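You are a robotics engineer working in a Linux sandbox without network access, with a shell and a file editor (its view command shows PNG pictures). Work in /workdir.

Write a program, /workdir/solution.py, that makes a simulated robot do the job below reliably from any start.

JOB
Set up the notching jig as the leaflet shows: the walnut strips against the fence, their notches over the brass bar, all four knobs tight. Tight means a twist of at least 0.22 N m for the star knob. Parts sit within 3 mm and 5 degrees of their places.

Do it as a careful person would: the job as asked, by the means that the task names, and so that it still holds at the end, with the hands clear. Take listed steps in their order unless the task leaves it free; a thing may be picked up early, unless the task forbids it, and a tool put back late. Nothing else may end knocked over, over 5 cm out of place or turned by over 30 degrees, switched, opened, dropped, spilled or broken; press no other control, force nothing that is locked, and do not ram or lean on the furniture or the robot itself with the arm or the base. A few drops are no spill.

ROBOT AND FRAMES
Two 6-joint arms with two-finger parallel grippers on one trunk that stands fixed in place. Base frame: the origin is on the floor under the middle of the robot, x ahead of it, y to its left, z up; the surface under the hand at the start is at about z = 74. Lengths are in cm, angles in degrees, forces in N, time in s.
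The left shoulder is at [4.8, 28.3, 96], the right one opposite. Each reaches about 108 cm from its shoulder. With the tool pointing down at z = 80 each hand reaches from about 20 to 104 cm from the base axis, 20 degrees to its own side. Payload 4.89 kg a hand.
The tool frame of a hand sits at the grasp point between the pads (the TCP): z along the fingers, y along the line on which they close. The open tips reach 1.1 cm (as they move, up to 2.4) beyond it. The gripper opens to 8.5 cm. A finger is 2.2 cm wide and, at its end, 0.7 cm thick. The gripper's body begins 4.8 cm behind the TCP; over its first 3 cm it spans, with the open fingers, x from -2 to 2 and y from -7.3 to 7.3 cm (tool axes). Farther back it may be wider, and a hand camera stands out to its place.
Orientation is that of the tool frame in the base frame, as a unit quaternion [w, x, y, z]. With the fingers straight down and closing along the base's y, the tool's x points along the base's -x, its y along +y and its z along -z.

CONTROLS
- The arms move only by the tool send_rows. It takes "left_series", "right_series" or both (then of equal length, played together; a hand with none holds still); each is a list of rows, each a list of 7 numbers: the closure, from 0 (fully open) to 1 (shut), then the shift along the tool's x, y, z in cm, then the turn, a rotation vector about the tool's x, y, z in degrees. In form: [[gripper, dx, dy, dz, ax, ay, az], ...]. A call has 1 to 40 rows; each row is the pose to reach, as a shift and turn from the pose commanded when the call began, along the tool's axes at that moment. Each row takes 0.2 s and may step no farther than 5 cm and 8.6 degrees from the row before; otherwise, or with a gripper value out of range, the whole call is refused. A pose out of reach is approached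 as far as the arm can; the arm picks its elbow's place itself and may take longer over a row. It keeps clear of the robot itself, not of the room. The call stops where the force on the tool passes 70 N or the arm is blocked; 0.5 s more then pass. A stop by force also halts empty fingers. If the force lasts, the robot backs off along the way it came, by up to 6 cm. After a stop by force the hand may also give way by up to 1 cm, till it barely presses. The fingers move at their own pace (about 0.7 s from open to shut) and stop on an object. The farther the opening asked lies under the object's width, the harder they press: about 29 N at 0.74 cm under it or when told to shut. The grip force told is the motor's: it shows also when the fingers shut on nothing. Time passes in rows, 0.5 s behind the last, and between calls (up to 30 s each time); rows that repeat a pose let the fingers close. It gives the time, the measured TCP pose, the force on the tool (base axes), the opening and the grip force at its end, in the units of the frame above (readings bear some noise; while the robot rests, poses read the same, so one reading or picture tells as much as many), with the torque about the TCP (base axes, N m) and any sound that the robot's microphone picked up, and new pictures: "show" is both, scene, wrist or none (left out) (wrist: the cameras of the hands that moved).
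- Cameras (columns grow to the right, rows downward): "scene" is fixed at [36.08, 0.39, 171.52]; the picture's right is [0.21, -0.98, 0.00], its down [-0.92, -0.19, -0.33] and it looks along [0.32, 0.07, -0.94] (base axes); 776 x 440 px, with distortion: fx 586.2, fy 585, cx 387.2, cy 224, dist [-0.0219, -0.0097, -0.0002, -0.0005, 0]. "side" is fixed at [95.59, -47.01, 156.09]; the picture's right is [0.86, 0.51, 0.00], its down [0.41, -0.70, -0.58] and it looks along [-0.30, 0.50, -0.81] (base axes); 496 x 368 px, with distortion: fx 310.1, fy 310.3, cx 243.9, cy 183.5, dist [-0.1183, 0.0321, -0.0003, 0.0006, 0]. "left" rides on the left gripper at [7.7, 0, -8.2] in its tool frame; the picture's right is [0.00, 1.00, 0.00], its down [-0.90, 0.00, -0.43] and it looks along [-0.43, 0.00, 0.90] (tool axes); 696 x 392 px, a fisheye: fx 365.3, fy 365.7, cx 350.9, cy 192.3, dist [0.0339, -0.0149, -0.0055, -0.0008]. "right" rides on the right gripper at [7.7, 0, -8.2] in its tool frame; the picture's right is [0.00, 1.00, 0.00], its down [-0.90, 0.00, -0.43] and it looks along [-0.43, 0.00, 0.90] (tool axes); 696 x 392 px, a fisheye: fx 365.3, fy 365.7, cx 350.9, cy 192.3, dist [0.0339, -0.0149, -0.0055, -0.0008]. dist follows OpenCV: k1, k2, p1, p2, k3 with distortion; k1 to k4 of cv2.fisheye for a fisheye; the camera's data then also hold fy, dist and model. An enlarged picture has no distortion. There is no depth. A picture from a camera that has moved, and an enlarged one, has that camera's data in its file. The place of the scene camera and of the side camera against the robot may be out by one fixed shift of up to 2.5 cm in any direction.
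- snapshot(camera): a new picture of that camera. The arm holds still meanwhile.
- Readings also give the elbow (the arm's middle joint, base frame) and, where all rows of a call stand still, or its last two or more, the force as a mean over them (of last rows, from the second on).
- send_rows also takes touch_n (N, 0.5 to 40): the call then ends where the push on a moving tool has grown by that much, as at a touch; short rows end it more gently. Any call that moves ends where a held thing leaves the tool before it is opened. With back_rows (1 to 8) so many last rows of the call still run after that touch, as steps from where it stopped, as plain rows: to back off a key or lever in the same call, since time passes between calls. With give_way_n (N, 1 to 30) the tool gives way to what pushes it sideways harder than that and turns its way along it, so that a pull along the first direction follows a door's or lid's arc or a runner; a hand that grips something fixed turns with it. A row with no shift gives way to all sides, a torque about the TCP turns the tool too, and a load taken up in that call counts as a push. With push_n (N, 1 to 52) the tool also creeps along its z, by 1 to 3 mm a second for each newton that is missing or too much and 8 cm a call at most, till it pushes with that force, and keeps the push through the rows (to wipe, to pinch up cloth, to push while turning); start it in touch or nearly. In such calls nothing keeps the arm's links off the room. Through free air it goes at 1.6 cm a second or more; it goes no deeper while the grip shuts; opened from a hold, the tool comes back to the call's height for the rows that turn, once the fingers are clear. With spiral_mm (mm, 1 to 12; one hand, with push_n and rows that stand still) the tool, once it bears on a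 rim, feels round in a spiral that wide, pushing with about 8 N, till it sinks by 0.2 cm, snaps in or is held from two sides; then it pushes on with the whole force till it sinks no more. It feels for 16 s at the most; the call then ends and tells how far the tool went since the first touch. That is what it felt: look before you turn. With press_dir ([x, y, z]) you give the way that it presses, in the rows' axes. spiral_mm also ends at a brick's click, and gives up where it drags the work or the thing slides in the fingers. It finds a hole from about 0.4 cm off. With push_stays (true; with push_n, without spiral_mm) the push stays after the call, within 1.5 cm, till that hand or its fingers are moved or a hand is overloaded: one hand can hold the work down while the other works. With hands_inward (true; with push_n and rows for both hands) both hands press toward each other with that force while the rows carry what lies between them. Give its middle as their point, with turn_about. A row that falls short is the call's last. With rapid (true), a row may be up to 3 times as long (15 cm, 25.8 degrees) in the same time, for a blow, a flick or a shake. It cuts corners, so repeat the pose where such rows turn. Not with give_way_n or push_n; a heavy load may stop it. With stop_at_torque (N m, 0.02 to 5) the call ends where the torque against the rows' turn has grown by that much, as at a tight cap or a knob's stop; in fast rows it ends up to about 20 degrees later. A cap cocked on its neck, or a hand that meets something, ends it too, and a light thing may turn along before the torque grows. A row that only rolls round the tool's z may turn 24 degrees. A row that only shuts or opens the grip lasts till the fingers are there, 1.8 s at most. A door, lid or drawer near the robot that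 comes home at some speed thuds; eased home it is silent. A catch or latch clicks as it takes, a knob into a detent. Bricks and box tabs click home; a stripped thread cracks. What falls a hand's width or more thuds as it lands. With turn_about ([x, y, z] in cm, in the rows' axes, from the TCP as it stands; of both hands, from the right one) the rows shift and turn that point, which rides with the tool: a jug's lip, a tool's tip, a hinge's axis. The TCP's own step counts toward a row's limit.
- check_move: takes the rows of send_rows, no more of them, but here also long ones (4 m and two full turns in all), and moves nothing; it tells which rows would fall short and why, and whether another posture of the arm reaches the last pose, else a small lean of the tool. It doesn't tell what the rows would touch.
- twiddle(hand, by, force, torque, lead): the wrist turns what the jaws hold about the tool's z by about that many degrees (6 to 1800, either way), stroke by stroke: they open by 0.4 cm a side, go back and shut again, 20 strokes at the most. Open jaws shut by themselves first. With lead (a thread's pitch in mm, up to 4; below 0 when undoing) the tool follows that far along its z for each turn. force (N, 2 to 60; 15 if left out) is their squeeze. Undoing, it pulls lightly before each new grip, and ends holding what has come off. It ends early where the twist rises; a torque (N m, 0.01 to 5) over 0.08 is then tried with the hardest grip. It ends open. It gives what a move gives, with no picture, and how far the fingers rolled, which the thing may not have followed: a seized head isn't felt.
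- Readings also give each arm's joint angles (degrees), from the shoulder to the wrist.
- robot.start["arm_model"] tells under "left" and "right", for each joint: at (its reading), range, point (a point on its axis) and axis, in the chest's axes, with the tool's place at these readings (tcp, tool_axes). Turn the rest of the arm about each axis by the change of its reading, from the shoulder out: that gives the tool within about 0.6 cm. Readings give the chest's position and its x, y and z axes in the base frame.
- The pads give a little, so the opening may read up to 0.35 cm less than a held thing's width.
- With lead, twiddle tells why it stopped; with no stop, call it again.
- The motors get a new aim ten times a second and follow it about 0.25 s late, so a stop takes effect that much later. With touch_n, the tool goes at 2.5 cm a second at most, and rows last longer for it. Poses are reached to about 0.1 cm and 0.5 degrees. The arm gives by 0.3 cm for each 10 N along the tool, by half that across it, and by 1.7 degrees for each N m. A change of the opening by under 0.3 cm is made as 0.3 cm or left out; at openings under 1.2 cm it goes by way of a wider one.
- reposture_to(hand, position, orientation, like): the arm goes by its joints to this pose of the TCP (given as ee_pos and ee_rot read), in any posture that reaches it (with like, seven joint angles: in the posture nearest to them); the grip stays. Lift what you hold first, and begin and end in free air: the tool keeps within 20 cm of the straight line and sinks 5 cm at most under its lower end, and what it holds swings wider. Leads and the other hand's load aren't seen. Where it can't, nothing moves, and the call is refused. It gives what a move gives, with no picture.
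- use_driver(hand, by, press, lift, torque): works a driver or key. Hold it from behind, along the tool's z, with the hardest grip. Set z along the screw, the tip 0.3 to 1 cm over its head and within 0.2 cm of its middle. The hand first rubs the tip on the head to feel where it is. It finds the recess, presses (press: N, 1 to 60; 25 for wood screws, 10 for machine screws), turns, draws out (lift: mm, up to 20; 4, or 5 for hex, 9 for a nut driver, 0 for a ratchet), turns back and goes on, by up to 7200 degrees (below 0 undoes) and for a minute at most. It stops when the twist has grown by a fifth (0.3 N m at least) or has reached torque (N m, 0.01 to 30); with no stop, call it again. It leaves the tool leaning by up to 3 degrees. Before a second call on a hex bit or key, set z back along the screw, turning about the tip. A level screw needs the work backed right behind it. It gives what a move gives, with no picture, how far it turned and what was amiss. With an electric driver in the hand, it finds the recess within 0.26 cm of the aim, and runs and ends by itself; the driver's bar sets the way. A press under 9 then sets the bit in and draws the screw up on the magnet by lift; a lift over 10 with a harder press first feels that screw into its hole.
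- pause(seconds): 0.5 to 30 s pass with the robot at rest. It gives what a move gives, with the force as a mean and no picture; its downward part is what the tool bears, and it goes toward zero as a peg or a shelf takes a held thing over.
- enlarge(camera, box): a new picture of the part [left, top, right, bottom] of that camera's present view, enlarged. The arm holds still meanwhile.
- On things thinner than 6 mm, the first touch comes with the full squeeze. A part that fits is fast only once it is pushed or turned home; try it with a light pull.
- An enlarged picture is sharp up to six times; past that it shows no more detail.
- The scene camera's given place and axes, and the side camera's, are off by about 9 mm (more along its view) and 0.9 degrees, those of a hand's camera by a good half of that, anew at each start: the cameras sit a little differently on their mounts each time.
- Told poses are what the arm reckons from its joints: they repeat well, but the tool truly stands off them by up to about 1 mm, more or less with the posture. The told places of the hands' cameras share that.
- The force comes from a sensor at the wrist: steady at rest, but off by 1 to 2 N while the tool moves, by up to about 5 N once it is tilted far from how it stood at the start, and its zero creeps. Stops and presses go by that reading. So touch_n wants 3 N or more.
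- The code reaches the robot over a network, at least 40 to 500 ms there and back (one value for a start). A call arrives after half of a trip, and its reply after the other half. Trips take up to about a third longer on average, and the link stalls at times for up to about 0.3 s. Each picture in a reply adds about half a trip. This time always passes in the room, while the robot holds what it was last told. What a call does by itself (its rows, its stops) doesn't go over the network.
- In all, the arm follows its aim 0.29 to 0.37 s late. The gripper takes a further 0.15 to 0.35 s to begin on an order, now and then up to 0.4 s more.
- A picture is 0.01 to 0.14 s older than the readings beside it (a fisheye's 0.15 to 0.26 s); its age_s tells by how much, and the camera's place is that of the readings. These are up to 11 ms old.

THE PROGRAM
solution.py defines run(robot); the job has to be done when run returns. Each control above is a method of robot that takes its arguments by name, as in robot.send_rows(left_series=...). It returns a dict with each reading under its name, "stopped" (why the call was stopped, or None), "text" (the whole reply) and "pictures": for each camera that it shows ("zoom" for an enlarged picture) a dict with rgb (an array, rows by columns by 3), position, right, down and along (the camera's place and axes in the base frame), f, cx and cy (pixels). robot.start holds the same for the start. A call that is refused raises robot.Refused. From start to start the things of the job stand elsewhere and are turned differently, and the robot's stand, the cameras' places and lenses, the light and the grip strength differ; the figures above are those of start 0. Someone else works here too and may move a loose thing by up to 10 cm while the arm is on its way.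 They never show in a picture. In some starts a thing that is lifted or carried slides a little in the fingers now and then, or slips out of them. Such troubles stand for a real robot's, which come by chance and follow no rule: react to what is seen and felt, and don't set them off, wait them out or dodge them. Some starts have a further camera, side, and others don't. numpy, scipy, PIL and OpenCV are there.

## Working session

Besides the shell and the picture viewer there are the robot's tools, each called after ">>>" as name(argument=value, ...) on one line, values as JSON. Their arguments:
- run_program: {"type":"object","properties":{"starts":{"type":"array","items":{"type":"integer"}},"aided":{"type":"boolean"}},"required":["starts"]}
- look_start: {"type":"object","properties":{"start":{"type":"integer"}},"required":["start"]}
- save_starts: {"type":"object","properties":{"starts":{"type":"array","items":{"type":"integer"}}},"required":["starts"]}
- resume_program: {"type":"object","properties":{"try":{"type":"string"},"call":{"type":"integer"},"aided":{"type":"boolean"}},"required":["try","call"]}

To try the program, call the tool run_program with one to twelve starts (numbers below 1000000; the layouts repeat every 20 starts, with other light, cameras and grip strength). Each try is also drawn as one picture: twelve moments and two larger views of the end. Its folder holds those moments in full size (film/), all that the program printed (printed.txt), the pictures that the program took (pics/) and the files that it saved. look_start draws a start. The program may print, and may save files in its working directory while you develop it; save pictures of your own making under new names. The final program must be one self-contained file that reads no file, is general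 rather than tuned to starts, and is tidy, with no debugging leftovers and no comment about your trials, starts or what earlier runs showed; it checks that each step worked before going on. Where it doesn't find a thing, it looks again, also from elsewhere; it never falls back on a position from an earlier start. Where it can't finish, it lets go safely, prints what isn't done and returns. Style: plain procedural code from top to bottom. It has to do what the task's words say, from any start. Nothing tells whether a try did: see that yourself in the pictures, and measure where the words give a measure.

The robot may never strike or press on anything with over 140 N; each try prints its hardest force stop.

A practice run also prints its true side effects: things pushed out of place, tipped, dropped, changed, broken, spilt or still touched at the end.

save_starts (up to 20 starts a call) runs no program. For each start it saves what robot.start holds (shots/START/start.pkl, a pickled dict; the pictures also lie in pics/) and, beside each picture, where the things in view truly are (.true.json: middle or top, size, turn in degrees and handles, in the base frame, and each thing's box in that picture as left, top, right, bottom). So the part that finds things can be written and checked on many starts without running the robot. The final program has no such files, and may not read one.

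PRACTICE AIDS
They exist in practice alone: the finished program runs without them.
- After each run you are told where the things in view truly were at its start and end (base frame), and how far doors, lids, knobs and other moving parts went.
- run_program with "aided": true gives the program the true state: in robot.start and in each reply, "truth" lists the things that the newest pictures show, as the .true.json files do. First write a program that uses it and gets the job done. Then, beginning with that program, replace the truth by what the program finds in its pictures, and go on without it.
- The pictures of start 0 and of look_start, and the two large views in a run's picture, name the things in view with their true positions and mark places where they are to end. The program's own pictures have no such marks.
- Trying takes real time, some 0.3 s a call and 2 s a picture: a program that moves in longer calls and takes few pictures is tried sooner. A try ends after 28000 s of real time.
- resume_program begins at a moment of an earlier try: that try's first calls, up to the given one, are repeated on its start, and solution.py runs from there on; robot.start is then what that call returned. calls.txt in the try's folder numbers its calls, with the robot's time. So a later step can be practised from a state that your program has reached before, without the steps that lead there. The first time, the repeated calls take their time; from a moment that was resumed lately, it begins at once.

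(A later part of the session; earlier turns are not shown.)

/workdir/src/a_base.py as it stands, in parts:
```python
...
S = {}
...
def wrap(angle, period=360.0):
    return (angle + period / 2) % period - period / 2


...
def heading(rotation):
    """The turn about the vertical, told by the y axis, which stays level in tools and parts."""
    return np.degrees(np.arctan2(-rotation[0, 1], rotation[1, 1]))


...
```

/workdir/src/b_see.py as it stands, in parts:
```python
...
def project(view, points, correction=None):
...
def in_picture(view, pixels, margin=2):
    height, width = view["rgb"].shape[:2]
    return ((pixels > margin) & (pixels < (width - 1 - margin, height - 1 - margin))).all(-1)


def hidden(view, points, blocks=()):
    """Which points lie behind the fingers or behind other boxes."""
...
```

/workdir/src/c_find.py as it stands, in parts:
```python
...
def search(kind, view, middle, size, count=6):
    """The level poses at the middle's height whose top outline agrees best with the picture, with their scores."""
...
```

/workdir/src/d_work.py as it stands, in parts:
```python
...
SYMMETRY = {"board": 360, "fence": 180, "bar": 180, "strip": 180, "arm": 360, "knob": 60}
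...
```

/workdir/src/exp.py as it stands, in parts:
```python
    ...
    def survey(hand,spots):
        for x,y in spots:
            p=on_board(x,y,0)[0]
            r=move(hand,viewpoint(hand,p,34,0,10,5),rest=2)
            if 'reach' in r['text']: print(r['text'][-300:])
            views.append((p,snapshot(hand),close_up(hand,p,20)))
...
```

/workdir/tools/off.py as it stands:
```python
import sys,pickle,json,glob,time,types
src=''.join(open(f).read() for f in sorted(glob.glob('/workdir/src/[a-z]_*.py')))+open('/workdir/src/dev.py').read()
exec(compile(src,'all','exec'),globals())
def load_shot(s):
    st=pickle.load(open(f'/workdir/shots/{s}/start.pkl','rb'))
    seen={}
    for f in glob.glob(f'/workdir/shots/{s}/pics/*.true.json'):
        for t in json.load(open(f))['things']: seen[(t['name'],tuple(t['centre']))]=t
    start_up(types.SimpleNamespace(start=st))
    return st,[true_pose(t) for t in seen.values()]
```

>>> run_program(starts=[0,1,2,3,4,5,6,7,8,9], aided=true)

```text
start 0: the program ran to its end; ended at 68 s after 47 calls; force stops 0; side effects: none; picture: runs/012_start0/film.png
truly, at the start (base frame, cm): notching board middle [69.5, 2.9, 77.3], turned -90.0 degrees; pine fence middle [54.9, 3.2, 75.6], turned -93.0 degrees; brass index bar middle [48.7, 25.8, 74.8], turned 139.0 degrees; walnut strip middle [69.5, 34.2, 75.7], turned 0.0 degrees; walnut strip middle [69.5, 30.6, 75.7], turned 0.0 degrees; walnut strip middle [69.5, 27.0, 75.7], turned 0.0 degrees; walnut strip middle [69.5, 23.4, 75.7], turned 0.0 degrees; hold-down arm middle [61.8, -24.4, 75.6], turned -147.0 degrees; hold-down arm middle [47.9, -10.2, 74.8], turned 14.0 degrees; star knob middle [83.5, -22.6, 75.2], turned -47.0 degrees; star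 knob middle [71.6, -22.5, 75.2], turned -89.0 degrees; star knob middle [77.0, -16.4, 75.2], turned 82.0 degrees; star knob middle [85.7, -30.7, 75.2], turned 58.0 degrees
truly, at the end (base frame, cm): notching board middle [69.5, 2.9, 77.3], turned -90.0 degrees; pine fence middle [54.9, 3.2, 75.6], turned -93.0 degrees; brass index bar middle [48.7, 25.8, 74.8], turned 139.0 degrees; walnut strip middle [69.5, 34.2, 75.7], turned 0.0 degrees; walnut strip middle [69.5, 30.6, 75.7], turned 0.0 degrees; walnut strip middle [69.5, 27.0, 75.7], turned 0.0 degrees; walnut strip middle [69.5, 23.4, 75.7], turned 0.0 degrees; hold-down arm middle [61.8, -24.4, 75.6], turned -147.0 degrees; hold-down arm middle [47.9, -10.2, 74.8], turned 14.0 degrees; star knob middle [83.5, -22.6, 75.2], turned -47.0 degrees; star knob middle [71.6, -22.5, 75.2], turned -89.0 degrees; star knob middle [77.0, -16.4, 75.2], turned 82.0 degrees; star knob middle [85.7, -30.7, 75.2], turned 58.0 degrees; corner peg middle [61.7, -53.0, 76.2], turned -90.0 degrees; corner peg middle [66.2, -53.0, 76.2], turned -90.0 degrees; numbered cross strip middle [56.2, -64.5, 75.6], turned -90.0 degrees
calibrated board [69.48  2.83 75.98] y0.02 t[0. 0.] q=0.96 
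calibrated board [69.49  2.87 76.02] y0.02 t[0. 0.] q=0.96 
shift [-0.01 -0.04 -0.04] {'scene': array([0., 0., 0., 0., 0., 0.]), 'right': array([ 0.06, -0.25, -0.42,  0.4 ,  0.08, -0.43]), 'left': array([-0.26, -0.1 ,  0.78, -0.06,  0.43, -0.05]), 'side': array([0., 0., 0., 0., 0., 0.])}

start 1: the program ran to its end; ended at 72 s after 47 calls; force stops 0; side effects: none; picture: runs/012_start1/film.png
truly, at the start (base frame, cm): notching board middle [65.5, 7.8, 77.3], turned -90.0 degrees; pine fence middle [50.5, 8.8, 75.6], turned -93.0 degrees; brass index bar middle [43.5, 23.1, 74.8], turned 155.0 degrees; walnut strip middle [64.5, 39.2, 75.7], turned 0.0 degrees; walnut strip middle [64.5, 35.6, 75.7], turned 0.0 degrees; walnut strip middle [64.5, 32.0, 75.7], turned 0.0 degrees; walnut strip middle [64.5, 28.4, 75.7], turned 0.0 degrees; hold-down arm middle [48.7, -11.5, 74.8], turned -76.0 degrees; hold-down arm middle [50.6, -20.9, 74.8], turned -95.0 degrees; star knob middle [64.0, -14.6, 75.2], turned -99.0 degrees; star knob middle [71.6, -25.5, 75.2], turned -60.0 degrees; star knob middle [76.0, -13.7, 75.2], turned -15.0 degrees; star knob middle [89.7, -17.1, 75.2], turned 173.0 degrees; leaflet middle [88.2, 19.0, 87.3], turned -88.0 degrees
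truly, at the end (base frame, cm): notching board middle [65.5, 7.8, 77.3], turned -90.0 degrees; pine fence middle [50.5, 8.8, 75.6], turned -93.0 degrees; brass index bar middle [43.5, 23.1, 74.8], turned 155.0 degrees; walnut strip middle [64.5, 39.2, 75.7], turned 0.0 degrees; walnut strip middle [64.5, 35.6, 75.7], turned 0.0 degrees; walnut strip middle [64.5, 32.0, 75.7], turned 0.0 degrees; walnut strip middle [64.5, 28.4, 75.7], turned 0.0 degrees; hold-down arm middle [48.7, -11.5, 74.8], turned -76.0 degrees; hold-down arm middle [50.6, -20.9, 74.8], turned -95.0 degrees; star knob middle [64.0, -14.6, 75.2], turned -99.0 degrees; star knob middle [71.6, -25.5, 75.2], turned -60.0 degrees; star knob middle [76.0, -13.7, 75.2], turned -15.0 degrees; star knob middle [89.7, -17.1, 75.2], turned 173.0 degrees; corner peg middle [56.7, -48.0, 76.2], turned -90.0 degrees; corner peg middle [61.2, -48.0, 76.2], turned -90.0 degrees; numbered cross strip middle [51.2, -59.5, 75.6], turned -90.0 degrees
calibrated board [65.55  7.73 75.99] y-0.01 t[0. 0.] q=0.92 
calibrated board [65.52  7.73 76.05] y0.50 t[0. 0.] q=0.87 
shift [ 0.03 -0.   -0.07] {'scene': array([0., 0., 0., 0., 0., 0.]), 'right': array([-0.38,  0.41,  0.56, -0.17,  0.31, -0.55]), 'left': array([-0.26, -0.35, -0.63, -0.08, -0.55,  0.02]), 'side': array([0., 0., 0., 0., 0., 0.])}

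start 2: the program ran to its end; ended at 71 s after 47 calls; force stops 0; side effects: none; picture: runs/012_start2/film.png
truly, at the start (base frame, cm): notching board middle [65.5, -12.2, 77.3], turned -90.0 degrees; pine fence middle [50.6, -15.4, 75.6], turned -81.0 degrees; brass index bar middle [41.3, 7.6, 74.8], turned -130.0 degrees; walnut strip middle [64.5, 19.2, 75.7], turned 0.0 degrees; walnut strip middle [64.5, 15.6, 75.7], turned 0.0 degrees; walnut strip middle [64.5, 12.0, 75.7], turned 0.0 degrees; walnut strip middle [64.5, 8.4, 75.7], turned 0.0 degrees; hold-down arm middle [57.6, -41.0, 75.6], turned -38.0 degrees; hold-down arm middle [48.8, -37.2, 74.8], turned -28.0 degrees; star knob middle [68.5, -37.9, 75.2], turned -96.0 degrees; star knob middle [66.6, -44.8, 75.2], turned 99.0 degrees; star knob middle [72.3, -32.2, 75.2], turned 83.0 degrees; star knob middle [82.8, -40.1, 75.2], turned 144.0 degrees; corner peg middle [56.7, -68.0, 76.2], turned -90.0 degrees; corner peg middle [61.2, -68.0, 76.2], turned -90.0 degrees; corner peg middle [65.7, -68.0, 76.2], turned -90.0 degrees
truly, at the end (base frame, cm): notching board middle [65.5, -12.2, 77.3], turned -90.0 degrees; pine fence middle [50.6, -15.4, 75.6], turned -81.0 degrees; brass index bar middle [41.3, 7.6, 74.8], turned -130.0 degrees; walnut strip middle [64.5, 19.2, 75.7], turned 0.0 degrees; walnut strip middle [64.5, 15.6, 75.7], turned 0.0 degrees; walnut strip middle [64.5, 12.0, 75.7], turned 0.0 degrees; walnut strip middle [64.5, 8.4, 75.7], turned 0.0 degrees; hold-down arm middle [57.6, -41.0, 75.6], turned -38.0 degrees; hold-down arm middle [48.8, -37.2, 74.8], turned -28.0 degrees; star knob middle [68.5, -37.9, 75.2], turned -96.0 degrees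; star knob middle [66.6, -44.8, 75.2], turned 99.0 degrees; star knob middle [72.3, -32.2, 75.2], turned 83.0 degrees; star knob middle [82.8, -40.1, 75.2], turned 144.0 degrees; corner peg middle [56.7, -68.0, 76.2], turned -90.0 degrees; corner peg middle [61.2, -68.0, 76.2], turned -90.0 degrees; corner peg middle [65.7, -68.0, 76.2], turned -90.0 degrees
calibrated board [ 65.49 -12.24  75.95] y0.14 t[0. 0.] q=0.97 
calibrated board [ 65.46 -12.21  75.93] y0.18 t[0. 0.] q=0.95 
shift [ 0.03 -0.03  0.02] {'scene': array([0., 0., 0., 0., 0., 0.]), 'right': array([ 0.64, -0.17, -0.55, -0.21,  0.22, -0.21]), 'left': array([ 0.3 , -0.07,  0.66,  0.24,  0.3 , -0.26]), 'side': array([0., 0., 0., 0., 0., 0.])}

start 3: the program ran to its end; ended at 69 s after 47 calls; force stops 0; side effects: none; picture: runs/012_start3/film.png
truly, at the start (base frame, cm): notching board middle [75.5, -12.2, 77.3], turned -90.0 degrees; pine fence middle [58.3, -11.9, 75.6], turned -73.0 degrees; brass index bar middle [57.5, 13.3, 75.5], turned 0.0 degrees; walnut strip middle [78.7, 21.8, 75.0], turned 0.0 degrees; walnut strip middle [74.5, 15.6, 75.7], turned 0.0 degrees; walnut strip middle [74.5, 12.0, 75.7], turned 0.0 degrees; walnut strip middle [74.5, 8.4, 75.7], turned 0.0 degrees; hold-down arm middle [62.7, -34.8, 74.8], turned -123.0 degrees; hold-down arm middle [53.5, -39.5, 74.8], turned 1.0 degrees; star knob middle [74.9, -34.9, 75.2], turned -78.0 degrees; star knob middle [75.2, -44.7, 75.2], turned -93.0 degrees; star knob middle [81.7, -33.4, 75.2], turned -101.0 degrees; star knob middle [86.7, -42.6, 75.2], turned 10.0 degrees
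truly, at the end (base frame, cm): notching board middle [75.5, -12.2, 77.3], turned -90.0 degrees; pine fence middle [58.3, -11.9, 75.6], turned -73.0 degrees; brass index bar middle [57.5, 13.3, 75.5], turned 0.0 degrees; walnut strip middle [78.7, 21.8, 75.0], turned 0.0 degrees; walnut strip middle [74.5, 15.6, 75.7], turned 0.0 degrees; walnut strip middle [74.5, 12.0, 75.7], turned 0.0 degrees; walnut strip middle [74.5, 8.4, 75.7], turned 0.0 degrees; hold-down arm middle [62.7, -34.8, 74.8], turned -123.0 degrees; hold-down arm middle [53.5, -39.5, 74.8], turned 1.0 degrees; star knob middle [74.9, -34.9, 75.2], turned -78.0 degrees; star knob middle [75.2, -44.7, 75.2], turned -93.0 degrees; star knob middle [81.7, -33.4, 75.2], turned -101.0 degrees; star knob middle [86.7, -42.6, 75.2], turned 10.0 degrees; corner peg middle [66.7, -68.0, 76.2], turned -90.0 degrees; corner peg middle [71.2, -68.0, 76.2], turned -90.0 degrees; corner peg middle [75.7, -68.0, 76.2], turned -90.0 degrees
calibrated board [ 75.39 -12.22  75.91] y-0.10 t[0. 0.] q=0.98 
calibrated board [ 75.51 -12.23  75.97] y-0.13 t[0. 0.] q=0.97 
shift [-0.11  0.01 -0.06] {'scene': array([0., 0., 0., 0., 0., 0.]), 'right': array([-0.13,  0.08, -0.89,  0.06, -0.08, -0.24]), 'left': array([-0.37,  0.63, -0.73, -0.32, -0.18, -0.47]), 'side': array([0., 0., 0., 0., 0., 0.])}

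start 4: the program ran to its end; ended at 76 s after 47 calls; force stops 0; side effects: none; picture: runs/012_start4/film.png
truly, at the start (base frame, cm): notching board middle [65.5, -2.2, 77.3], turned -90.0 degrees; pine fence middle [49.1, 1.2, 75.6], turned -84.0 degrees; brass index bar middle [41.7, 27.0, 74.8], turned -65.0 degrees; walnut strip middle [64.5, 29.2, 75.7], turned 0.0 degrees; walnut strip middle [64.5, 25.6, 75.7], turned 0.0 degrees; walnut strip middle [64.5, 22.0, 75.7], turned 0.0 degrees; walnut strip middle [64.5, 18.4, 75.7], turned 0.0 degrees; hold-down arm middle [47.3, -30.6, 74.8], turned 38.0 degrees; hold-down arm middle [50.5, -20.4, 74.8], turned 72.0 degrees; star knob middle [64.7, -28.5, 75.2], turned -15.0 degrees; star knob middle [71.2, -35.6, 75.2], turned -27.0 degrees; star knob middle [75.8, -26.2, 75.2], turned -73.0 degrees; star knob middle [88.7, -31.3, 75.2], turned -87.0 degrees; corner peg middle [56.7, -58.0, 76.2], turned -90.0 degrees; corner peg middle [61.2, -58.0, 76.2], turned -90.0 degrees; corner peg middle [65.7, -58.0, 76.2], turned -90.0 degrees
truly, at the end (base frame, cm): notching board middle [65.5, -2.2, 77.3], turned -90.0 degrees; pine fence middle [49.1, 1.2, 75.6], turned -84.0 degrees; brass index bar middle [41.7, 27.0, 74.8], turned -65.0 degrees; walnut strip middle [64.5, 29.2, 75.7], turned 0.0 degrees; walnut strip middle [64.5, 25.6, 75.7], turned 0.0 degrees; walnut strip middle [64.5, 22.0, 75.7], turned 0.0 degrees; walnut strip middle [64.5, 18.4, 75.7], turned 0.0 degrees; hold-down arm middle [47.3, -30.6, 74.8], turned 38.0 degrees; hold-down arm middle [50.5, -20.4, 74.8], turned 72.0 degrees; star knob middle [64.7, -28.5, 75.2], turned -15.0 degrees; star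 knob middle [71.2, -35.6, 75.2], turned -27.0 degrees; star knob middle [75.8, -26.2, 75.2], turned -73.0 degrees; star knob middle [88.7, -31.3, 75.2], turned -87.0 degrees; corner peg middle [56.7, -58.0, 76.2], turned -90.0 degrees; corner peg middle [61.2, -58.0, 76.2], turned -90.0 degrees; corner peg middle [65.7, -58.0, 76.2], turned -90.0 degrees
calibrated board [65.52 -2.28 75.97] y0.08 t[0. 0.] q=0.95 
calibrated board [65.49 -2.22 76.  ] y0.10 t[0. 0.] q=0.96 
shift [ 0.03 -0.05 -0.03] {'scene': array([0., 0., 0., 0., 0., 0.]), 'right': array([-0.58,  0.28,  0.08,  0.02, -0.33, -0.01]), 'left': array([-0.12, -0.14, -0.22, -0.28,  0.62, -0.65]), 'side': array([0., 0., 0., 0., 0., 0.])}

start 5: the program ran to its end; ended at 74 s after 47 calls; force stops 0; side effects: none; picture: runs/012_start5/film.png
truly, at the start (base frame, cm): notching board middle [75.5, -7.2, 77.3], turned -90.0 degrees; pine fence middle [57.4, -7.2, 75.6], turned 83.0 degrees; brass index bar middle [52.3, 23.6, 74.8], turned -6.0 degrees; walnut strip middle [74.5, 24.2, 75.7], turned 0.0 degrees; walnut strip middle [74.5, 20.6, 75.7], turned 0.0 degrees; walnut strip middle [74.5, 17.0, 75.7], turned 0.0 degrees; walnut strip middle [74.5, 13.4, 75.7], turned 0.0 degrees; hold-down arm middle [68.9, -32.9, 75.6], turned -90.0 degrees; hold-down arm middle [58.4, -28.8, 74.8], turned 40.0 degrees; star knob middle [75.0, -27.5, 75.2], turned -106.0 degrees; star knob middle [75.5, -39.0, 75.2], turned 144.0 degrees; star knob middle [84.6, -30.9, 75.2], turned 113.0 degrees; star knob middle [81.7, -37.1, 75.2], turned -88.0 degrees; corner peg middle [66.7, -63.0, 76.2], turned -90.0 degrees; corner peg middle [71.2, -63.0, 76.2], turned -90.0 degrees; corner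 peg middle [75.7, -63.0, 76.2], turned -90.0 degrees
truly, at the end (base frame, cm): notching board middle [75.5, -7.2, 77.3], turned -90.0 degrees; pine fence middle [57.4, -7.2, 75.6], turned 83.0 degrees; brass index bar middle [52.3, 23.6, 74.8], turned -6.0 degrees; walnut strip middle [74.5, 24.2, 75.7], turned 0.0 degrees; walnut strip middle [74.5, 20.6, 75.7], turned 0.0 degrees; walnut strip middle [74.5, 17.0, 75.7], turned 0.0 degrees; walnut strip middle [74.5, 13.4, 75.7], turned 0.0 degrees; hold-down arm middle [68.9, -32.9, 75.6], turned -90.0 degrees; hold-down arm middle [58.4, -28.8, 74.8], turned 40.0 degrees; star knob middle [75.0, -27.5, 75.2], turned -106.0 degrees; star knob middle [75.5, -39.0, 75.2], turned 144.0 degrees; star knob middle [84.6, -30.9, 75.2], turned 113.0 degrees; star knob middle [81.7, -37.1, 75.2], turned -88.0 degrees; corner peg middle [66.7, -63.0, 76.2], turned -90.0 degrees; corner peg middle [71.2, -63.0, 76.2], turned -90.0 degrees; corner peg middle [75.7, -63.0, 76.2], turned -90.0 degrees
calibrated board [75.51 -7.22 75.99] y0.03 t[0. 0.] q=0.99 
calibrated board [75.51 -7.26 75.98] y0.11 t[0. 0.] q=0.95 
shift [0.01 0.03 0.01] {'scene': array([0., 0., 0., 0., 0., 0.]), 'right': array([-0.06,  0.39,  0.27,  0.61,  0.47, -0.28]), 'left': array([ 0.19, -0.02, -0.67, -0.2 , -0.37, -0.26]), 'side': array([0., 0., 0., 0., 0., 0.])}

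start 6: the program ran to its end; ended at 68 s after 47 calls; force stops 0; side effects: none; picture: runs/012_start6/film.png
truly, at the start (base frame, cm): notching board middle [70.5, -7.2, 77.3], turned -90.0 degrees; pine fence middle [55.7, -14.7, 75.6], turned 91.0 degrees; brass index bar middle [48.2, 18.3, 74.8], turned -63.0 degrees; walnut strip middle [69.5, 24.2, 75.7], turned 0.0 degrees; walnut strip middle [69.5, 20.6, 75.7], turned 0.0 degrees; walnut strip middle [69.5, 17.0, 75.7], turned 0.0 degrees; walnut strip middle [69.5, 13.4, 75.7], turned 0.0 degrees; hold-down arm middle [48.9, -12.9, 74.8], turned -160.0 degrees; hold-down arm middle [73.4, -28.8, 74.8], turned -9.0 degrees; star knob middle [66.4, -31.3, 75.2], turned 64.0 degrees; star knob middle [69.8, -39.4, 75.2], turned -83.0 degrees; star knob middle [82.0, -31.2, 75.2], turned 89.0 degrees; star knob middle [90.3, -40.5, 75.2], turned -177.0 degrees; corner peg middle [66.2, -63.0, 76.2], turned -90.0 degrees; corner peg middle [61.7, -63.0, 76.2], turned -90.0 degrees; corner peg middle [70.7, -63.0, 76.2], turned -90.0 degrees
truly, at the end (base frame, cm): notching board middle [70.5, -7.2, 77.3], turned -90.0 degrees; pine fence middle [55.7, -14.7, 75.6], turned 91.0 degrees; brass index bar middle [48.2, 18.3, 74.8], turned -63.0 degrees; walnut strip middle [69.5, 24.2, 75.7], turned 0.0 degrees; walnut strip middle [69.5, 20.6, 75.7], turned 0.0 degrees; walnut strip middle [69.5, 17.0, 75.7], turned 0.0 degrees; walnut strip middle [69.5, 13.4, 75.7], turned 0.0 degrees; hold-down arm middle [48.9, -12.9, 74.8], turned -160.0 degrees; hold-down arm middle [73.4, -28.8, 74.8], turned -9.0 degrees; star knob middle [66.4, -31.3, 75.2], turned 64.0 degrees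; star knob middle [69.8, -39.4, 75.2], turned -83.0 degrees; star knob middle [82.0, -31.2, 75.2], turned 89.0 degrees; star knob middle [90.3, -40.5, 75.2], turned -177.0 degrees; corner peg middle [61.7, -63.0, 76.2], turned -90.0 degrees; corner peg middle [66.2, -63.0, 76.2], turned -90.0 degrees; corner peg middle [70.7, -63.0, 76.2], turned -90.0 degrees
calibrated board [70.45 -7.2  75.94] y-0.10 t[0. 0.] q=0.97 
calibrated board [70.47 -7.17 76.02] y0.32 t[0. 0.] q=0.95 
shift [-0.02 -0.03 -0.08] {'scene': array([0., 0., 0., 0., 0., 0.]), 'right': array([ 0.22,  0.22,  0.54,  0.66, -0.59,  0.05]), 'left': array([ 0.36,  0.29, -0.5 ,  0.17, -0.22, -0.13]), 'side': array([0., 0., 0., 0., 0., 0.])}

start 7: the program ran to its end; ended at 66 s after 47 calls; force stops 0; side effects: none; picture: runs/012_start7/film.png
truly, at the start (base frame, cm): notching board middle [65.5, -2.2, 77.3], turned -90.0 degrees; pine fence middle [48.2, -1.6, 75.6], turned -81.0 degrees; brass index bar middle [47.5, 23.3, 75.5], turned 0.0 degrees; walnut strip middle [64.5, 29.2, 75.7], turned 0.0 degrees; walnut strip middle [64.5, 25.6, 75.7], turned 0.0 degrees; walnut strip middle [64.5, 22.0, 75.7], turned 0.0 degrees; walnut strip middle [64.5, 18.4, 75.7], turned 0.0 degrees; hold-down arm middle [46.0, -35.3, 74.8], turned -2.0 degrees; hold-down arm middle [52.8, -24.2, 74.8], turned -114.0 degrees; star knob middle [65.1, -22.4, 75.2], turned 156.0 degrees; star knob middle [63.2, -31.6, 75.2], turned -115.0 degrees; star knob middle [70.0, -29.9, 75.2], turned -135.0 degrees; star knob middle [80.1, -32.7, 75.2], turned 119.0 degrees; leaflet middle [88.6, 3.4, 87.3], turned -86.0 degrees; corner peg middle [56.7, -58.0, 76.2], turned -90.0 degrees
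truly, at the end (base frame, cm): notching board middle [65.5, -2.2, 77.3], turned -90.0 degrees; pine fence middle [48.2, -1.6, 75.6], turned -81.0 degrees; brass index bar middle [47.5, 23.3, 75.5], turned 0.0 degrees; walnut strip middle [64.5, 29.2, 75.7], turned 0.0 degrees; walnut strip middle [64.5, 25.6, 75.7], turned 0.0 degrees; walnut strip middle [64.5, 22.0, 75.7], turned 0.0 degrees; walnut strip middle [64.5, 18.4, 75.7], turned 0.0 degrees; hold-down arm middle [46.0, -35.3, 74.8], turned -2.0 degrees; hold-down arm middle [52.8, -24.2, 74.8], turned -114.0 degrees; star knob middle [65.1, -22.4, 75.2], turned 156.0 degrees; star knob middle [63.2, -31.6, 75.2], turned -115.0 degrees; star knob middle [70.0, -29.9, 75.2], turned -135.0 degrees; star knob middle [80.1, -32.7, 75.2], turned 119.0 degrees; corner peg middle [56.7, -58.0, 76.2], turned -90.0 degrees; corner peg middle [61.2, -58.0, 76.2], turned -90.0 degrees; corner peg middle [65.7, -58.0, 76.2], turned -90.0 degrees
calibrated board [65.53 -2.16 75.94] y0.03 t[0. 0.] q=0.93 
calibrated board [65.52 -2.17 75.96] y-0.15 t[0. 0.] q=0.91 
shift [ 0.01  0.02 -0.02] {'scene': array([0., 0., 0., 0., 0., 0.]), 'right': array([ 0.02,  0.21,  0.02, -0.  ,  0.05,  0.23]), 'left': array([-0.18, -0.05, -0.47,  0.32, -0.33, -0.42]), 'side': array([0., 0., 0., 0., 0., 0.])}

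start 8: the program ran to its end; ended at 85 s after 47 calls; force stops 0; side effects: none; picture: runs/012_start8/film.png
truly, at the start (base frame, cm): notching board middle [75.5, -7.2, 77.3], turned -90.0 degrees; pine fence middle [58.8, -12.3, 75.6], turned -87.0 degrees; brass index bar middle [53.5, 15.7, 74.8], turned -42.0 degrees; walnut strip middle [74.5, 24.2, 75.7], turned 0.0 degrees; walnut strip middle [74.5, 20.6, 75.7], turned 0.0 degrees; walnut strip middle [74.5, 17.0, 75.7], turned 0.0 degrees; walnut strip middle [74.5, 13.4, 75.7], turned 0.0 degrees; hold-down arm middle [54.7, -31.0, 74.8], turned 90.0 degrees; hold-down arm middle [67.9, -38.5, 75.6], turned 91.0 degrees; star knob middle [78.2, -29.7, 75.2], turned -111.0 degrees; star knob middle [76.8, -37.0, 75.2], turned -172.0 degrees; star knob middle [91.4, -30.1, 75.2], turned 18.0 degrees; star knob middle [96.0, -40.1, 75.2], turned 67.0 degrees; corner peg middle [66.7, -63.0, 76.2], turned -90.0 degrees; corner peg middle [71.2, -63.0, 76.2], turned -90.0 degrees; corner peg middle [75.7, -63.0, 76.2], turned -90.0 degrees
truly, at the end (base frame, cm): notching board middle [75.5, -7.2, 77.3], turned -90.0 degrees; pine fence middle [58.8, -12.3, 75.6], turned -87.0 degrees; brass index bar middle [53.5, 15.7, 74.8], turned -42.0 degrees; walnut strip middle [74.5, 24.2, 75.7], turned 0.0 degrees; walnut strip middle [74.5, 20.6, 75.7], turned 0.0 degrees; walnut strip middle [74.5, 17.0, 75.7], turned 0.0 degrees; walnut strip middle [74.5, 13.4, 75.7], turned 0.0 degrees; hold-down arm middle [54.7, -31.0, 74.8], turned 90.0 degrees; hold-down arm middle [67.9, -38.5, 75.6], turned 91.0 degrees; star knob middle [78.2, -29.7, 75.2], turned -111.0 degrees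; star knob middle [76.8, -37.0, 75.2], turned -172.0 degrees; star knob middle [91.4, -30.1, 75.2], turned 18.0 degrees; star knob middle [96.0, -40.1, 75.2], turned 67.0 degrees; corner peg middle [66.7, -63.0, 76.2], turned -90.0 degrees; corner peg middle [71.2, -63.0, 76.2], turned -90.0 degrees; corner peg middle [75.7, -63.0, 76.2], turned -90.0 degrees
calibrated board [75.55 -7.13 76.06] y-0.08 t[0. 0.] q=0.94 
calibrated board [75.55 -7.24 76.03] y-0.03 t[0. 0.] q=0.95 
shift [0.01 0.11 0.03] {'scene': array([0., 0., 0., 0., 0., 0.]), 'right': array([-0.03,  0.21,  0.15, -0.36, -0.86, -0.2 ]), 'left': array([ 0.18, -0.  ,  1.44,  0.19, -0.14,  0.17]), 'side': array([0., 0., 0., 0., 0., 0.])}

start 9: the program ran to its end; ended at 83 s after 47 calls; force stops 0; side effects: none; picture: runs/012_start9/film.png
truly, at the start (base frame, cm): notching board middle [65.5, -2.2, 77.3], turned -90.0 degrees; pine fence middle [47.6, -2.2, 75.6], turned 91.0 degrees; brass index bar middle [43.3, 21.6, 74.8], turned 58.0 degrees; walnut strip middle [64.5, 31.5, 75.0], turned -1.0 degrees; walnut strip middle [64.5, 25.6, 75.7], turned 0.0 degrees; walnut strip middle [64.5, 22.0, 75.7], turned 0.0 degrees; walnut strip middle [64.5, 18.4, 75.7], turned 0.0 degrees; hold-down arm middle [72.6, -33.0, 74.8], turned 11.0 degrees; hold-down arm middle [58.5, -22.2, 75.6], turned 85.0 degrees; star knob middle [67.7, -23.5, 75.2], turned 20.0 degrees; star knob middle [66.2, -33.4, 75.2], turned -88.0 degrees; star knob middle [73.5, -24.7, 75.2], turned -90.0 degrees; star knob middle [81.1, -29.0, 75.2], turned 126.0 degrees; corner peg middle [61.2, -58.0, 76.2], turned -90.0 degrees; corner peg middle [65.7, -58.0, 76.2], turned -90.0 degrees;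 corner peg middle [56.7, -58.0, 76.2], turned -90.0 degrees
truly, at the end (base frame, cm): notching board middle [65.5, -2.2, 77.3], turned -90.0 degrees; pine fence middle [47.6, -2.2, 75.6], turned 91.0 degrees; brass index bar middle [43.3, 21.6, 74.8], turned 58.0 degrees; walnut strip middle [64.5, 31.5, 75.0], turned -1.0 degrees; walnut strip middle [64.5, 25.6, 75.7], turned 0.0 degrees; walnut strip middle [64.5, 22.0, 75.7], turned 0.0 degrees; walnut strip middle [64.5, 18.4, 75.7], turned 0.0 degrees; hold-down arm middle [72.6, -33.0, 74.8], turned 11.0 degrees; hold-down arm middle [58.5, -22.2, 75.6], turned 85.0 degrees; star knob middle [67.7, -23.5, 75.2], turned 20.0 degrees; star knob middle [66.2, -33.4, 75.2], turned -88.0 degrees; star knob middle [73.5, -24.7, 75.2], turned -90.0 degrees; star knob middle [81.1, -29.0, 75.2], turned 126.0 degrees; corner peg middle [56.7, -58.0, 76.2], turned -90.0 degrees; corner peg middle [61.2, -58.0, 76.2], turned -90.0 degrees; corner peg middle [65.7, -58.0, 76.2], turned -90.0 degrees
calibrated board [65.45 -2.29 75.99] y-0.15 t[0. 0.] q=0.97 
calibrated board [65.52 -2.22 75.95] y-0.23 t[0. 0.] q=0.92 
shift [-0.07 -0.07  0.05] {'scene': array([0., 0., 0., 0., 0., 0.]), 'right': array([-0.6 ,  0.11,  0.58, -0.03,  0.26,  0.19]), 'left': array([-0.19,  0.1 , -0.38, -0.01, -0.12,  0.49]), 'side': array([0., 0., 0., 0., 0., 0.])}
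```

```bash
cd /workdir; ls runs
```

```text
002_start0
003_start0
004_start0
005_start0
006_start0
007_start0
008_start0
009_start0
010_start0
011_start0
012_start0
012_start1
012_start2
012_start3
012_start4
012_start5
012_start6
012_start7
012_start8
012_start9
```

```bash
cd /workdir && cat >> tools/off.py <<'EOF'
def load_survey(s):
    st,tr=load_shot(s)
    S.clear(); S.update(pickle.load(open(f'/workdir/runs/012_start{s}/survey.pkl','rb')))
    for _,a,b in S['views']:
        for v in (a,b): v['smooth']=cv2.GaussianBlur(v['rgb'].astype(np.float32),(0,0),0.8)
    return [t for t in tr if t[0]]
EOF
cat > /tmp/t2.py <<'EOF'
exec(open('/workdir/tools/off.py').read())
rows=[]
for s in (1,3,4,8,9):
    load_survey(s)
    rows.append(np.hstack([cv2.resize(a['rgb'],None,fx=.58,fy=.58,interpolation=cv2.INTER_AREA) for _,a,b in S['views']]))
cv2.imwrite('/tmp/m1.jpg',np.vstack(rows)[...,::-1])
rows=[]
for s in range(10):
    load_survey(s)
    rows.append(np.hstack([cv2.resize(S['views'][i][2]['rgb'][100:500,100:600],None,fx=.8,fy=.8,interpolation=cv2.INTER_AREA) for i in (1,)]))
cv2.imwrite('/tmp/m2.jpg',np.vstack([np.hstack(rows[:5]),np.hstack(rows[5:])])[...,::-1])
EOF
python3 /tmp/t2.py
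```

```text
(no output)
```

View /tmp/m1.jpg

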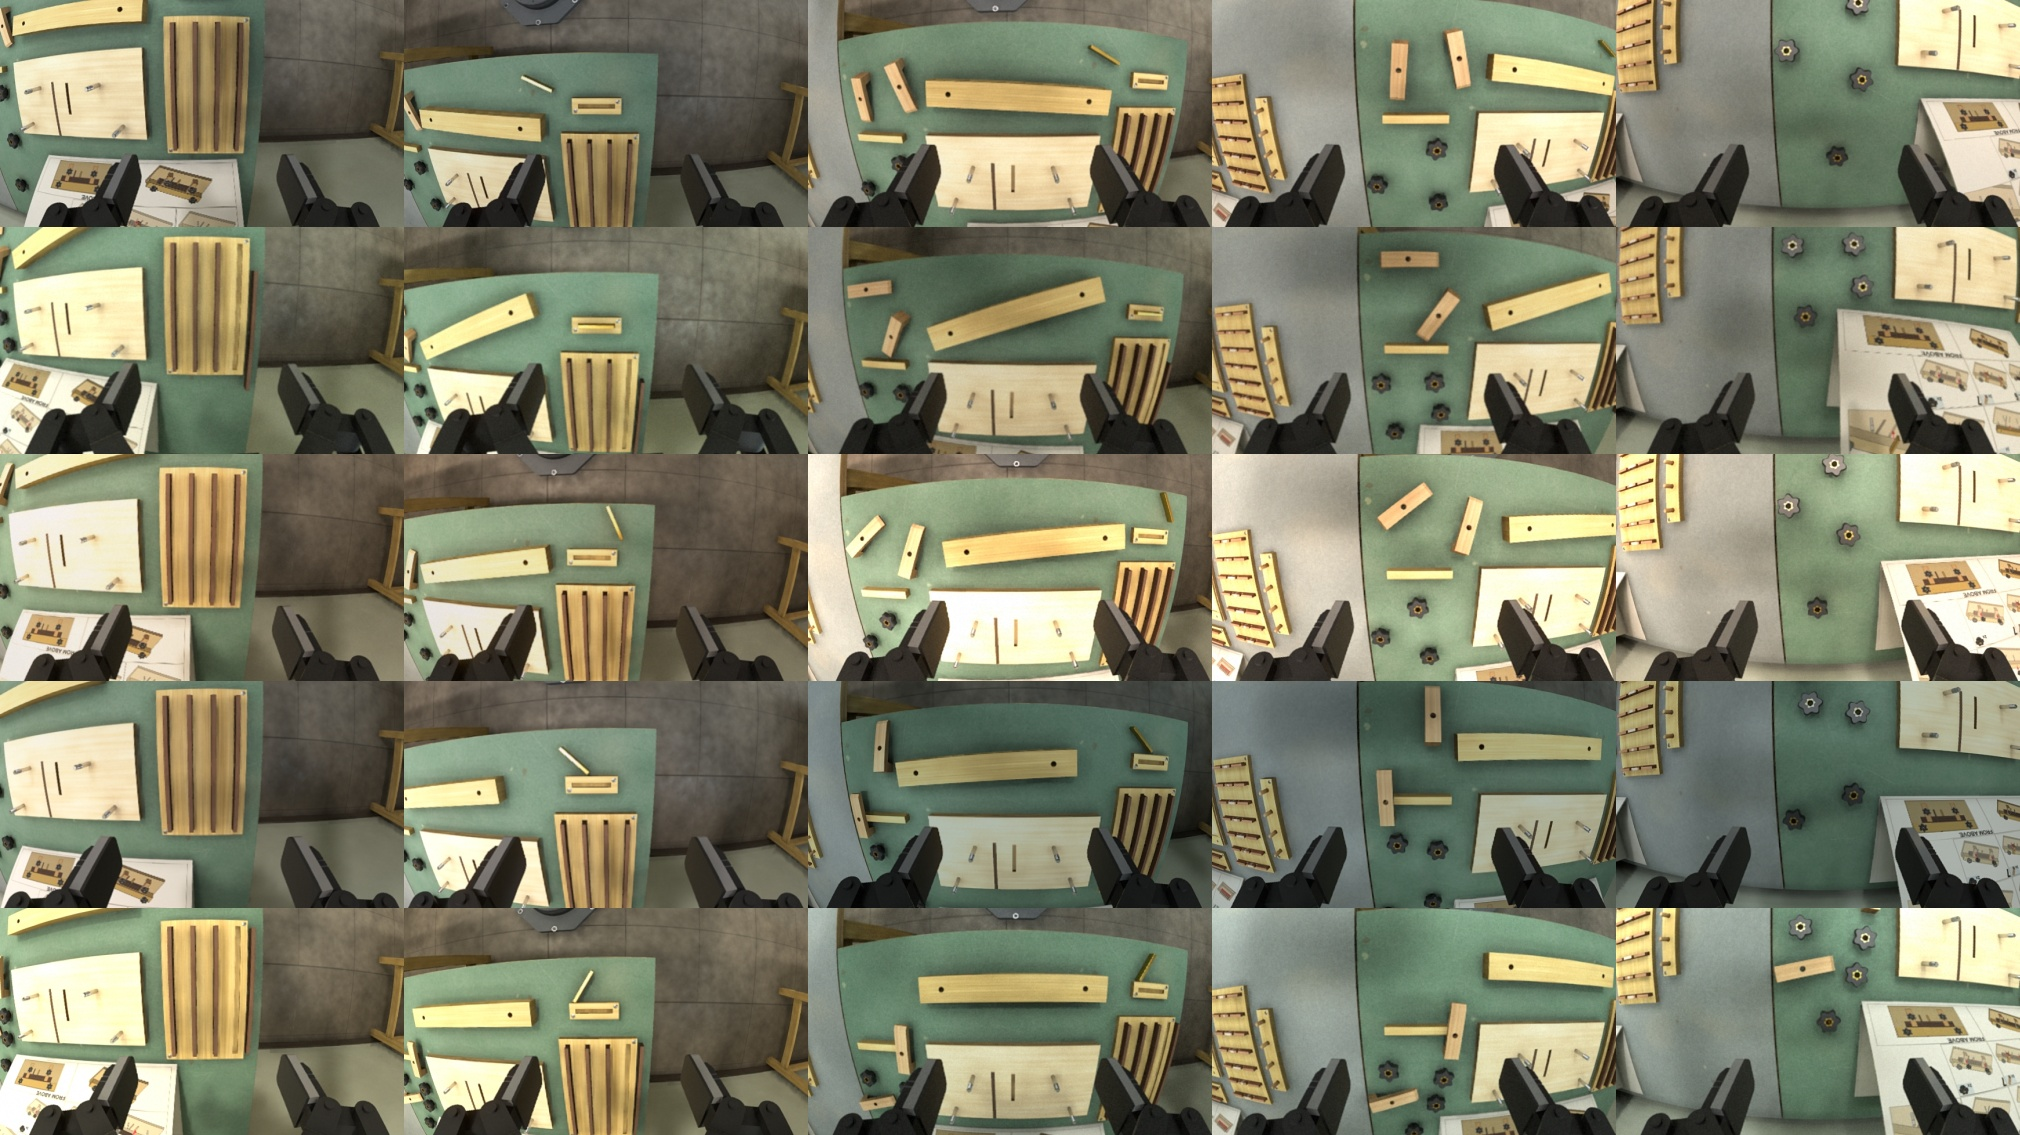

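View /tmp/m2.jpg

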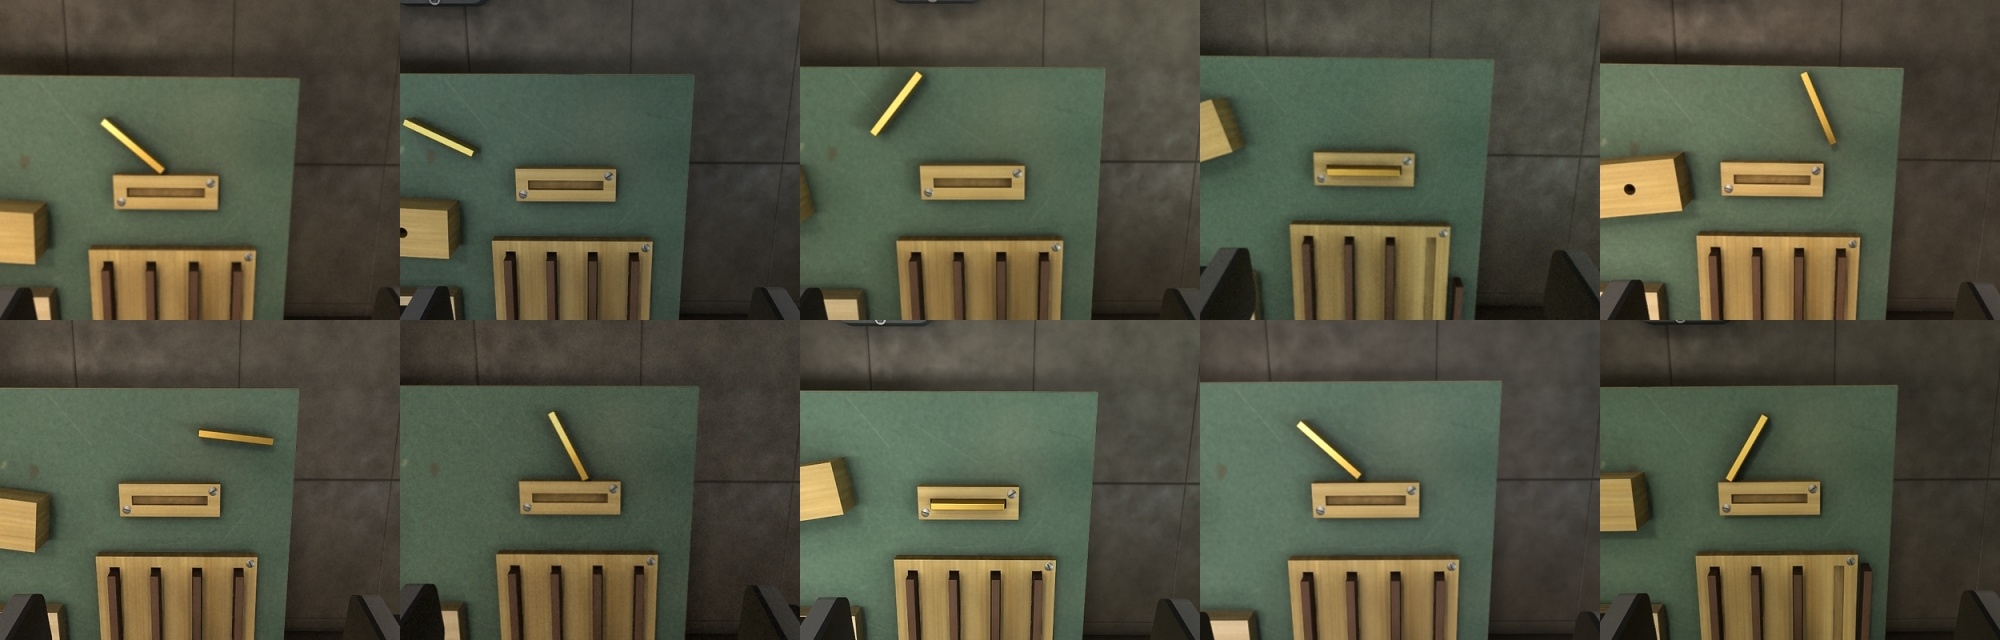

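```bash
cd /workdir && cat > /tmp/t3.py <<'EOF'
exec(open('/workdir/tools/off.py').read())
TOP={'fence':3.2,'bar':1.9,'strip':2.6,'arm':2.7,'knob':2.4}
kind=sys.argv[1]; vi=[int(a) for a in sys.argv[2].split(',')]; which=int(sys.argv[3])
for s in range(10):
    tr=[p for k,p in load_survey(s) if k==kind]
    for i in vi:
        p,*vs=S['views'][i]; v=vs[which]; t=time.time()
        f=search(kind,v,np.array([p[0]+3,p[1],74+TOP[kind]]),19,8)
        out=[]
        for sc,c in f:
            d=[np.linalg.norm((c[0]-q[0])[:2]) for q in tr]; j=int(np.argmin(d))
            ok=d[j]<1.3 and abs(wrap(heading(c[1])-heading(tr[j][1]),min(180,SYMMETRY[kind])))<10
            out.append(f"{'T' if ok else 'f'}{sc*100:.0f}")
        vis=sum(bool(in_picture(v,project(v,q[0]),20) and not hidden(v,q[0][None])[0] and np.abs(q[0][:2]-p[:2]-(3,0)).max()<19) for q in tr)
        print(s,i,vis,' '.join(out),f'{time.time()-t:.1f}s',end='   |   ')
    print()
EOF
for a in "fence 2 0" "bar 1 0" "bar 1 1" "strip 0 0" "arm 2,3 0" "knob 3,4 0"; do echo == $a; python3 /tmp/t3.py $a; done
```

```text
== fence 2 0
0 2 1 T83 f57 f56 f55 f53 f52 f48 f48 0.2s   |   
1 2 1 T80 f58 f57 f56 f51 f51 f51 f50 0.2s   |   
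2 2 1 T85 f57 f57 f57 f55 f55 f54 f50 0.2s   |   
3 2 1 T82 f57 f56 f55 f55 f53 f51 f49 0.2s   |   
4 2 1 T81 f57 f55 f54 f54 f53 f52 f49 0.2s   |   
5 2 1 T79 f54 f54 f53 f52 f52 f51 f49 0.2s   |   
6 2 1 T88 f58 f56 f55 f55 f54 f54 f54 0.2s   |   
7 2 1 T82 f57 f56 f55 f55 f54 f49 f49 0.2s   |   
8 2 1 T84 f56 f56 f52 f52 f48 f48 f45 0.2s   |   
9 2 1 T88 f58 f58 f57 f56 f52 f49 f49 0.2s   |   
== bar 1 0
0 1 1 T81 f79 f78 f78 f78 f78 f77 f77 0.3s   |   
1 1 1 f78 T77 f77 f77 f77 f77 f76 f76 0.3s   |   
2 1 1 T85 f79 f77 f77 f77 f77 f77 f76 0.5s   |   
3 1 1 f78 f77 f77 f77 f77 f77 f76 f76 0.3s   |   
4 1 1 f79 f79 f77 f77 f77 f77 f77 f77 0.3s   |   
5 1 1 f79 f79 f77 f77 f77 f77 f77 f76 0.3s   |   
6 1 1 f77 f76 f76 f76 f76 f75 f75 f75 0.3s   |   
7 1 1 f79 f77 f77 f77 f76 f75 f75 f75 0.4s   |   
8 1 1 T79 f79 f77 f77 f77 f77 f77 f76 0.4s   |   
9 1 1 T80 f75 f75 f74 f74 f74 f74 f73 0.6s   |   
== bar 1 1
0 1 1 T84 f77 f77 f76 f76 f75 f74 f74 0.5s   |   
1 1 1 f78 f77 f76 f75 f75 T75 f75 f74 0.3s   |   
2 1 1 T81 f77 f77 f77 f76 f76 f76 f75 0.3s   |   
3 1 1 f78 f78 f77 f76 f75 f75 f75 T72 0.4s   |   
4 1 1 f78 T77 f77 f75 f75 f73 f73 f72 0.3s   |   
5 1 1 f80 f77 T76 f74 f74 f74 f74 f73 0.3s   |   
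6 1 1 f77 T74 f73 f73 f73 f72 f72 f71 0.3s   |   
7 1 1 f77 f76 f76 f76 f75 T72 f72 f71 0.3s   |   
8 1 1 f81 T80 f80 f76 f76 f75 f75 f75 0.5s   |   
9 1 1 f81 T80 f79 f77 f76 f76 f75 f75 0.3s   |   
== strip 0 0
0 0 4 T84 T81 T79 f74 f71 f70 T70 f68 0.6s   |   
1 0 4 T80 T80 T77 f72 f72 T71 f71 f69 0.6s   |   
2 0 4 T82 T80 T80 f73 f72 f71 T70 f68 0.6s   |   
3 0 4 T85 T80 T79 T78 f78 f78 f76 f73 0.5s   |   
4 0 4 T83 T82 T75 f73 f72 f70 f70 f69 0.6s   |   
5 0 4 T84 T80 T77 T77 f73 f71 f69 f69 0.6s   |   
6 0 4 T82 T79 T77 f71 T70 f70 f70 f69 0.6s   |   
7 0 4 T84 T80 T78 T74 f74 f74 f72 f71 0.7s   |   
8 0 4 T86 T80 T80 T79 f75 f74 f70 f70 0.6s   |   
9 0 4 T82 T81 T81 T76 f75 f72 f71 f71 0.5s   |   
== arm 2,3 0
0 2 1 T78 f54 f50 f50 f46 f45 f45 f45 0.3s   |   0 3 2 T73 T70 f48 f45 f44 f43 f42 f41 0.2s   |   
1 2 0 T65 f46 f45 f44 f44 f43 f43 f42 0.2s   |   1 3 2 T81 T77 f52 f50 f47 f46 f45 f44 0.2s   |   
2 2 0 f57 f55 f47 f46 f46 f45 f45 f45 0.2s   |   2 3 2 T86 T79 f51 f48 f48 f44 f43 f42 0.2s   |   
3 2 0 f51 f44 f42 f40 f40 f40 f40 f39 0.3s   |   3 3 2 T86 T82 f53 f49 f46 f46 f45 f43 0.2s   |   
4 2 1 T70 f51 f46 f43 f42 f41 f41 f41 0.2s   |   4 3 2 T88 T82 f49 f48 f48 f47 f44 f44 0.2s   |   
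5 2 0 f46 f45 f45 f45 f44 f43 f43 f43 0.2s   |   5 3 2 T80 T73 f49 f46 f45 f42 f40 f40 0.2s   |   
6 2 1 T78 f51 f48 f47 f45 f42 f42 f42 0.2s   |   6 3 1 T75 f62 f57 f48 f47 f43 f43 f43 0.2s   |   
7 2 0 f51 f49 f48 f47 f47 f45 f45 f44 0.2s   |   7 3 2 T78 T76 f50 f49 f46 f44 f44 f40 0.2s   |   
8 2 0 f48 f44 f44 f44 f44 f42 f41 f41 0.2s   |   8 3 2 T85 T75 f54 f53 f52 f50 f50 f47 0.2s   |   
9 2 0 f45 f44 f43 f42 f42 f42 f42 f41 0.2s   |   9 3 2 T75 T69 f53 f52 f49 f45 f44 f43 0.2s   |   
== knob 3,4 0
0 3 2 T42 T39 f27 f25 f25 f24 f24 f24 0.1s   |   0 4 4 T41 T36 T35 T34 f24 f22 f22 f21 0.1s   |   
1 3 2 T43 T41 f28 f26 f26 f24 f24 T23 0.1s   |   1 4 3 T40 T40 T38 f25 f24 T23 f22 f22 0.1s   |   
2 3 3 T45 T45 T42 f27 f25 f25 f25 f25 0.1s   |   2 4 4 T41 T40 T37 T37 f27 f24 f23 f21 0.1s   |   
3 3 3 T41 T41 T40 f30 f27 f26 f26 f25 0.1s   |   3 4 4 T39 T38 T37 T35 f26 f25 f23 f23 0.1s   |   
4 3 2 T43 T40 T32 f26 f26 f25 f25 f24 0.1s   |   4 4 3 T41 T39 T38 T37 f25 f24 f21 f21 0.1s   |   
5 3 4 T43 T41 T40 T39 f28 f27 f27 f25 0.1s   |   5 4 4 T38 T38 T37 T35 f29 f27 f26 f23 0.1s   |   
6 3 2 T43 T40 f28 f26 f25 f24 f21 f20 0.1s   |   6 4 3 T38 T37 T36 f23 f22 f21 f21 f21 0.1s   |   
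7 3 3 T45 T44 T43 f26 f24 f22 f22 f21 0.1s   |   7 4 3 T41 T39 T38 f23 T21 f21 f21 f20 0.1s   |   
8 3 2 T43 T43 f26 f25 f25 f24 f22 f21 0.1s   |   8 4 4 T43 T41 T39 T36 f24 f23 f21 f20 0.1s   |   
9 3 3 T41 T41 T39 f28 f26 f26 f24 f23 0.1s   |   9 4 4 T43 T40 T39 T35 f27 f26 f23 f23 0.1s   |   
```

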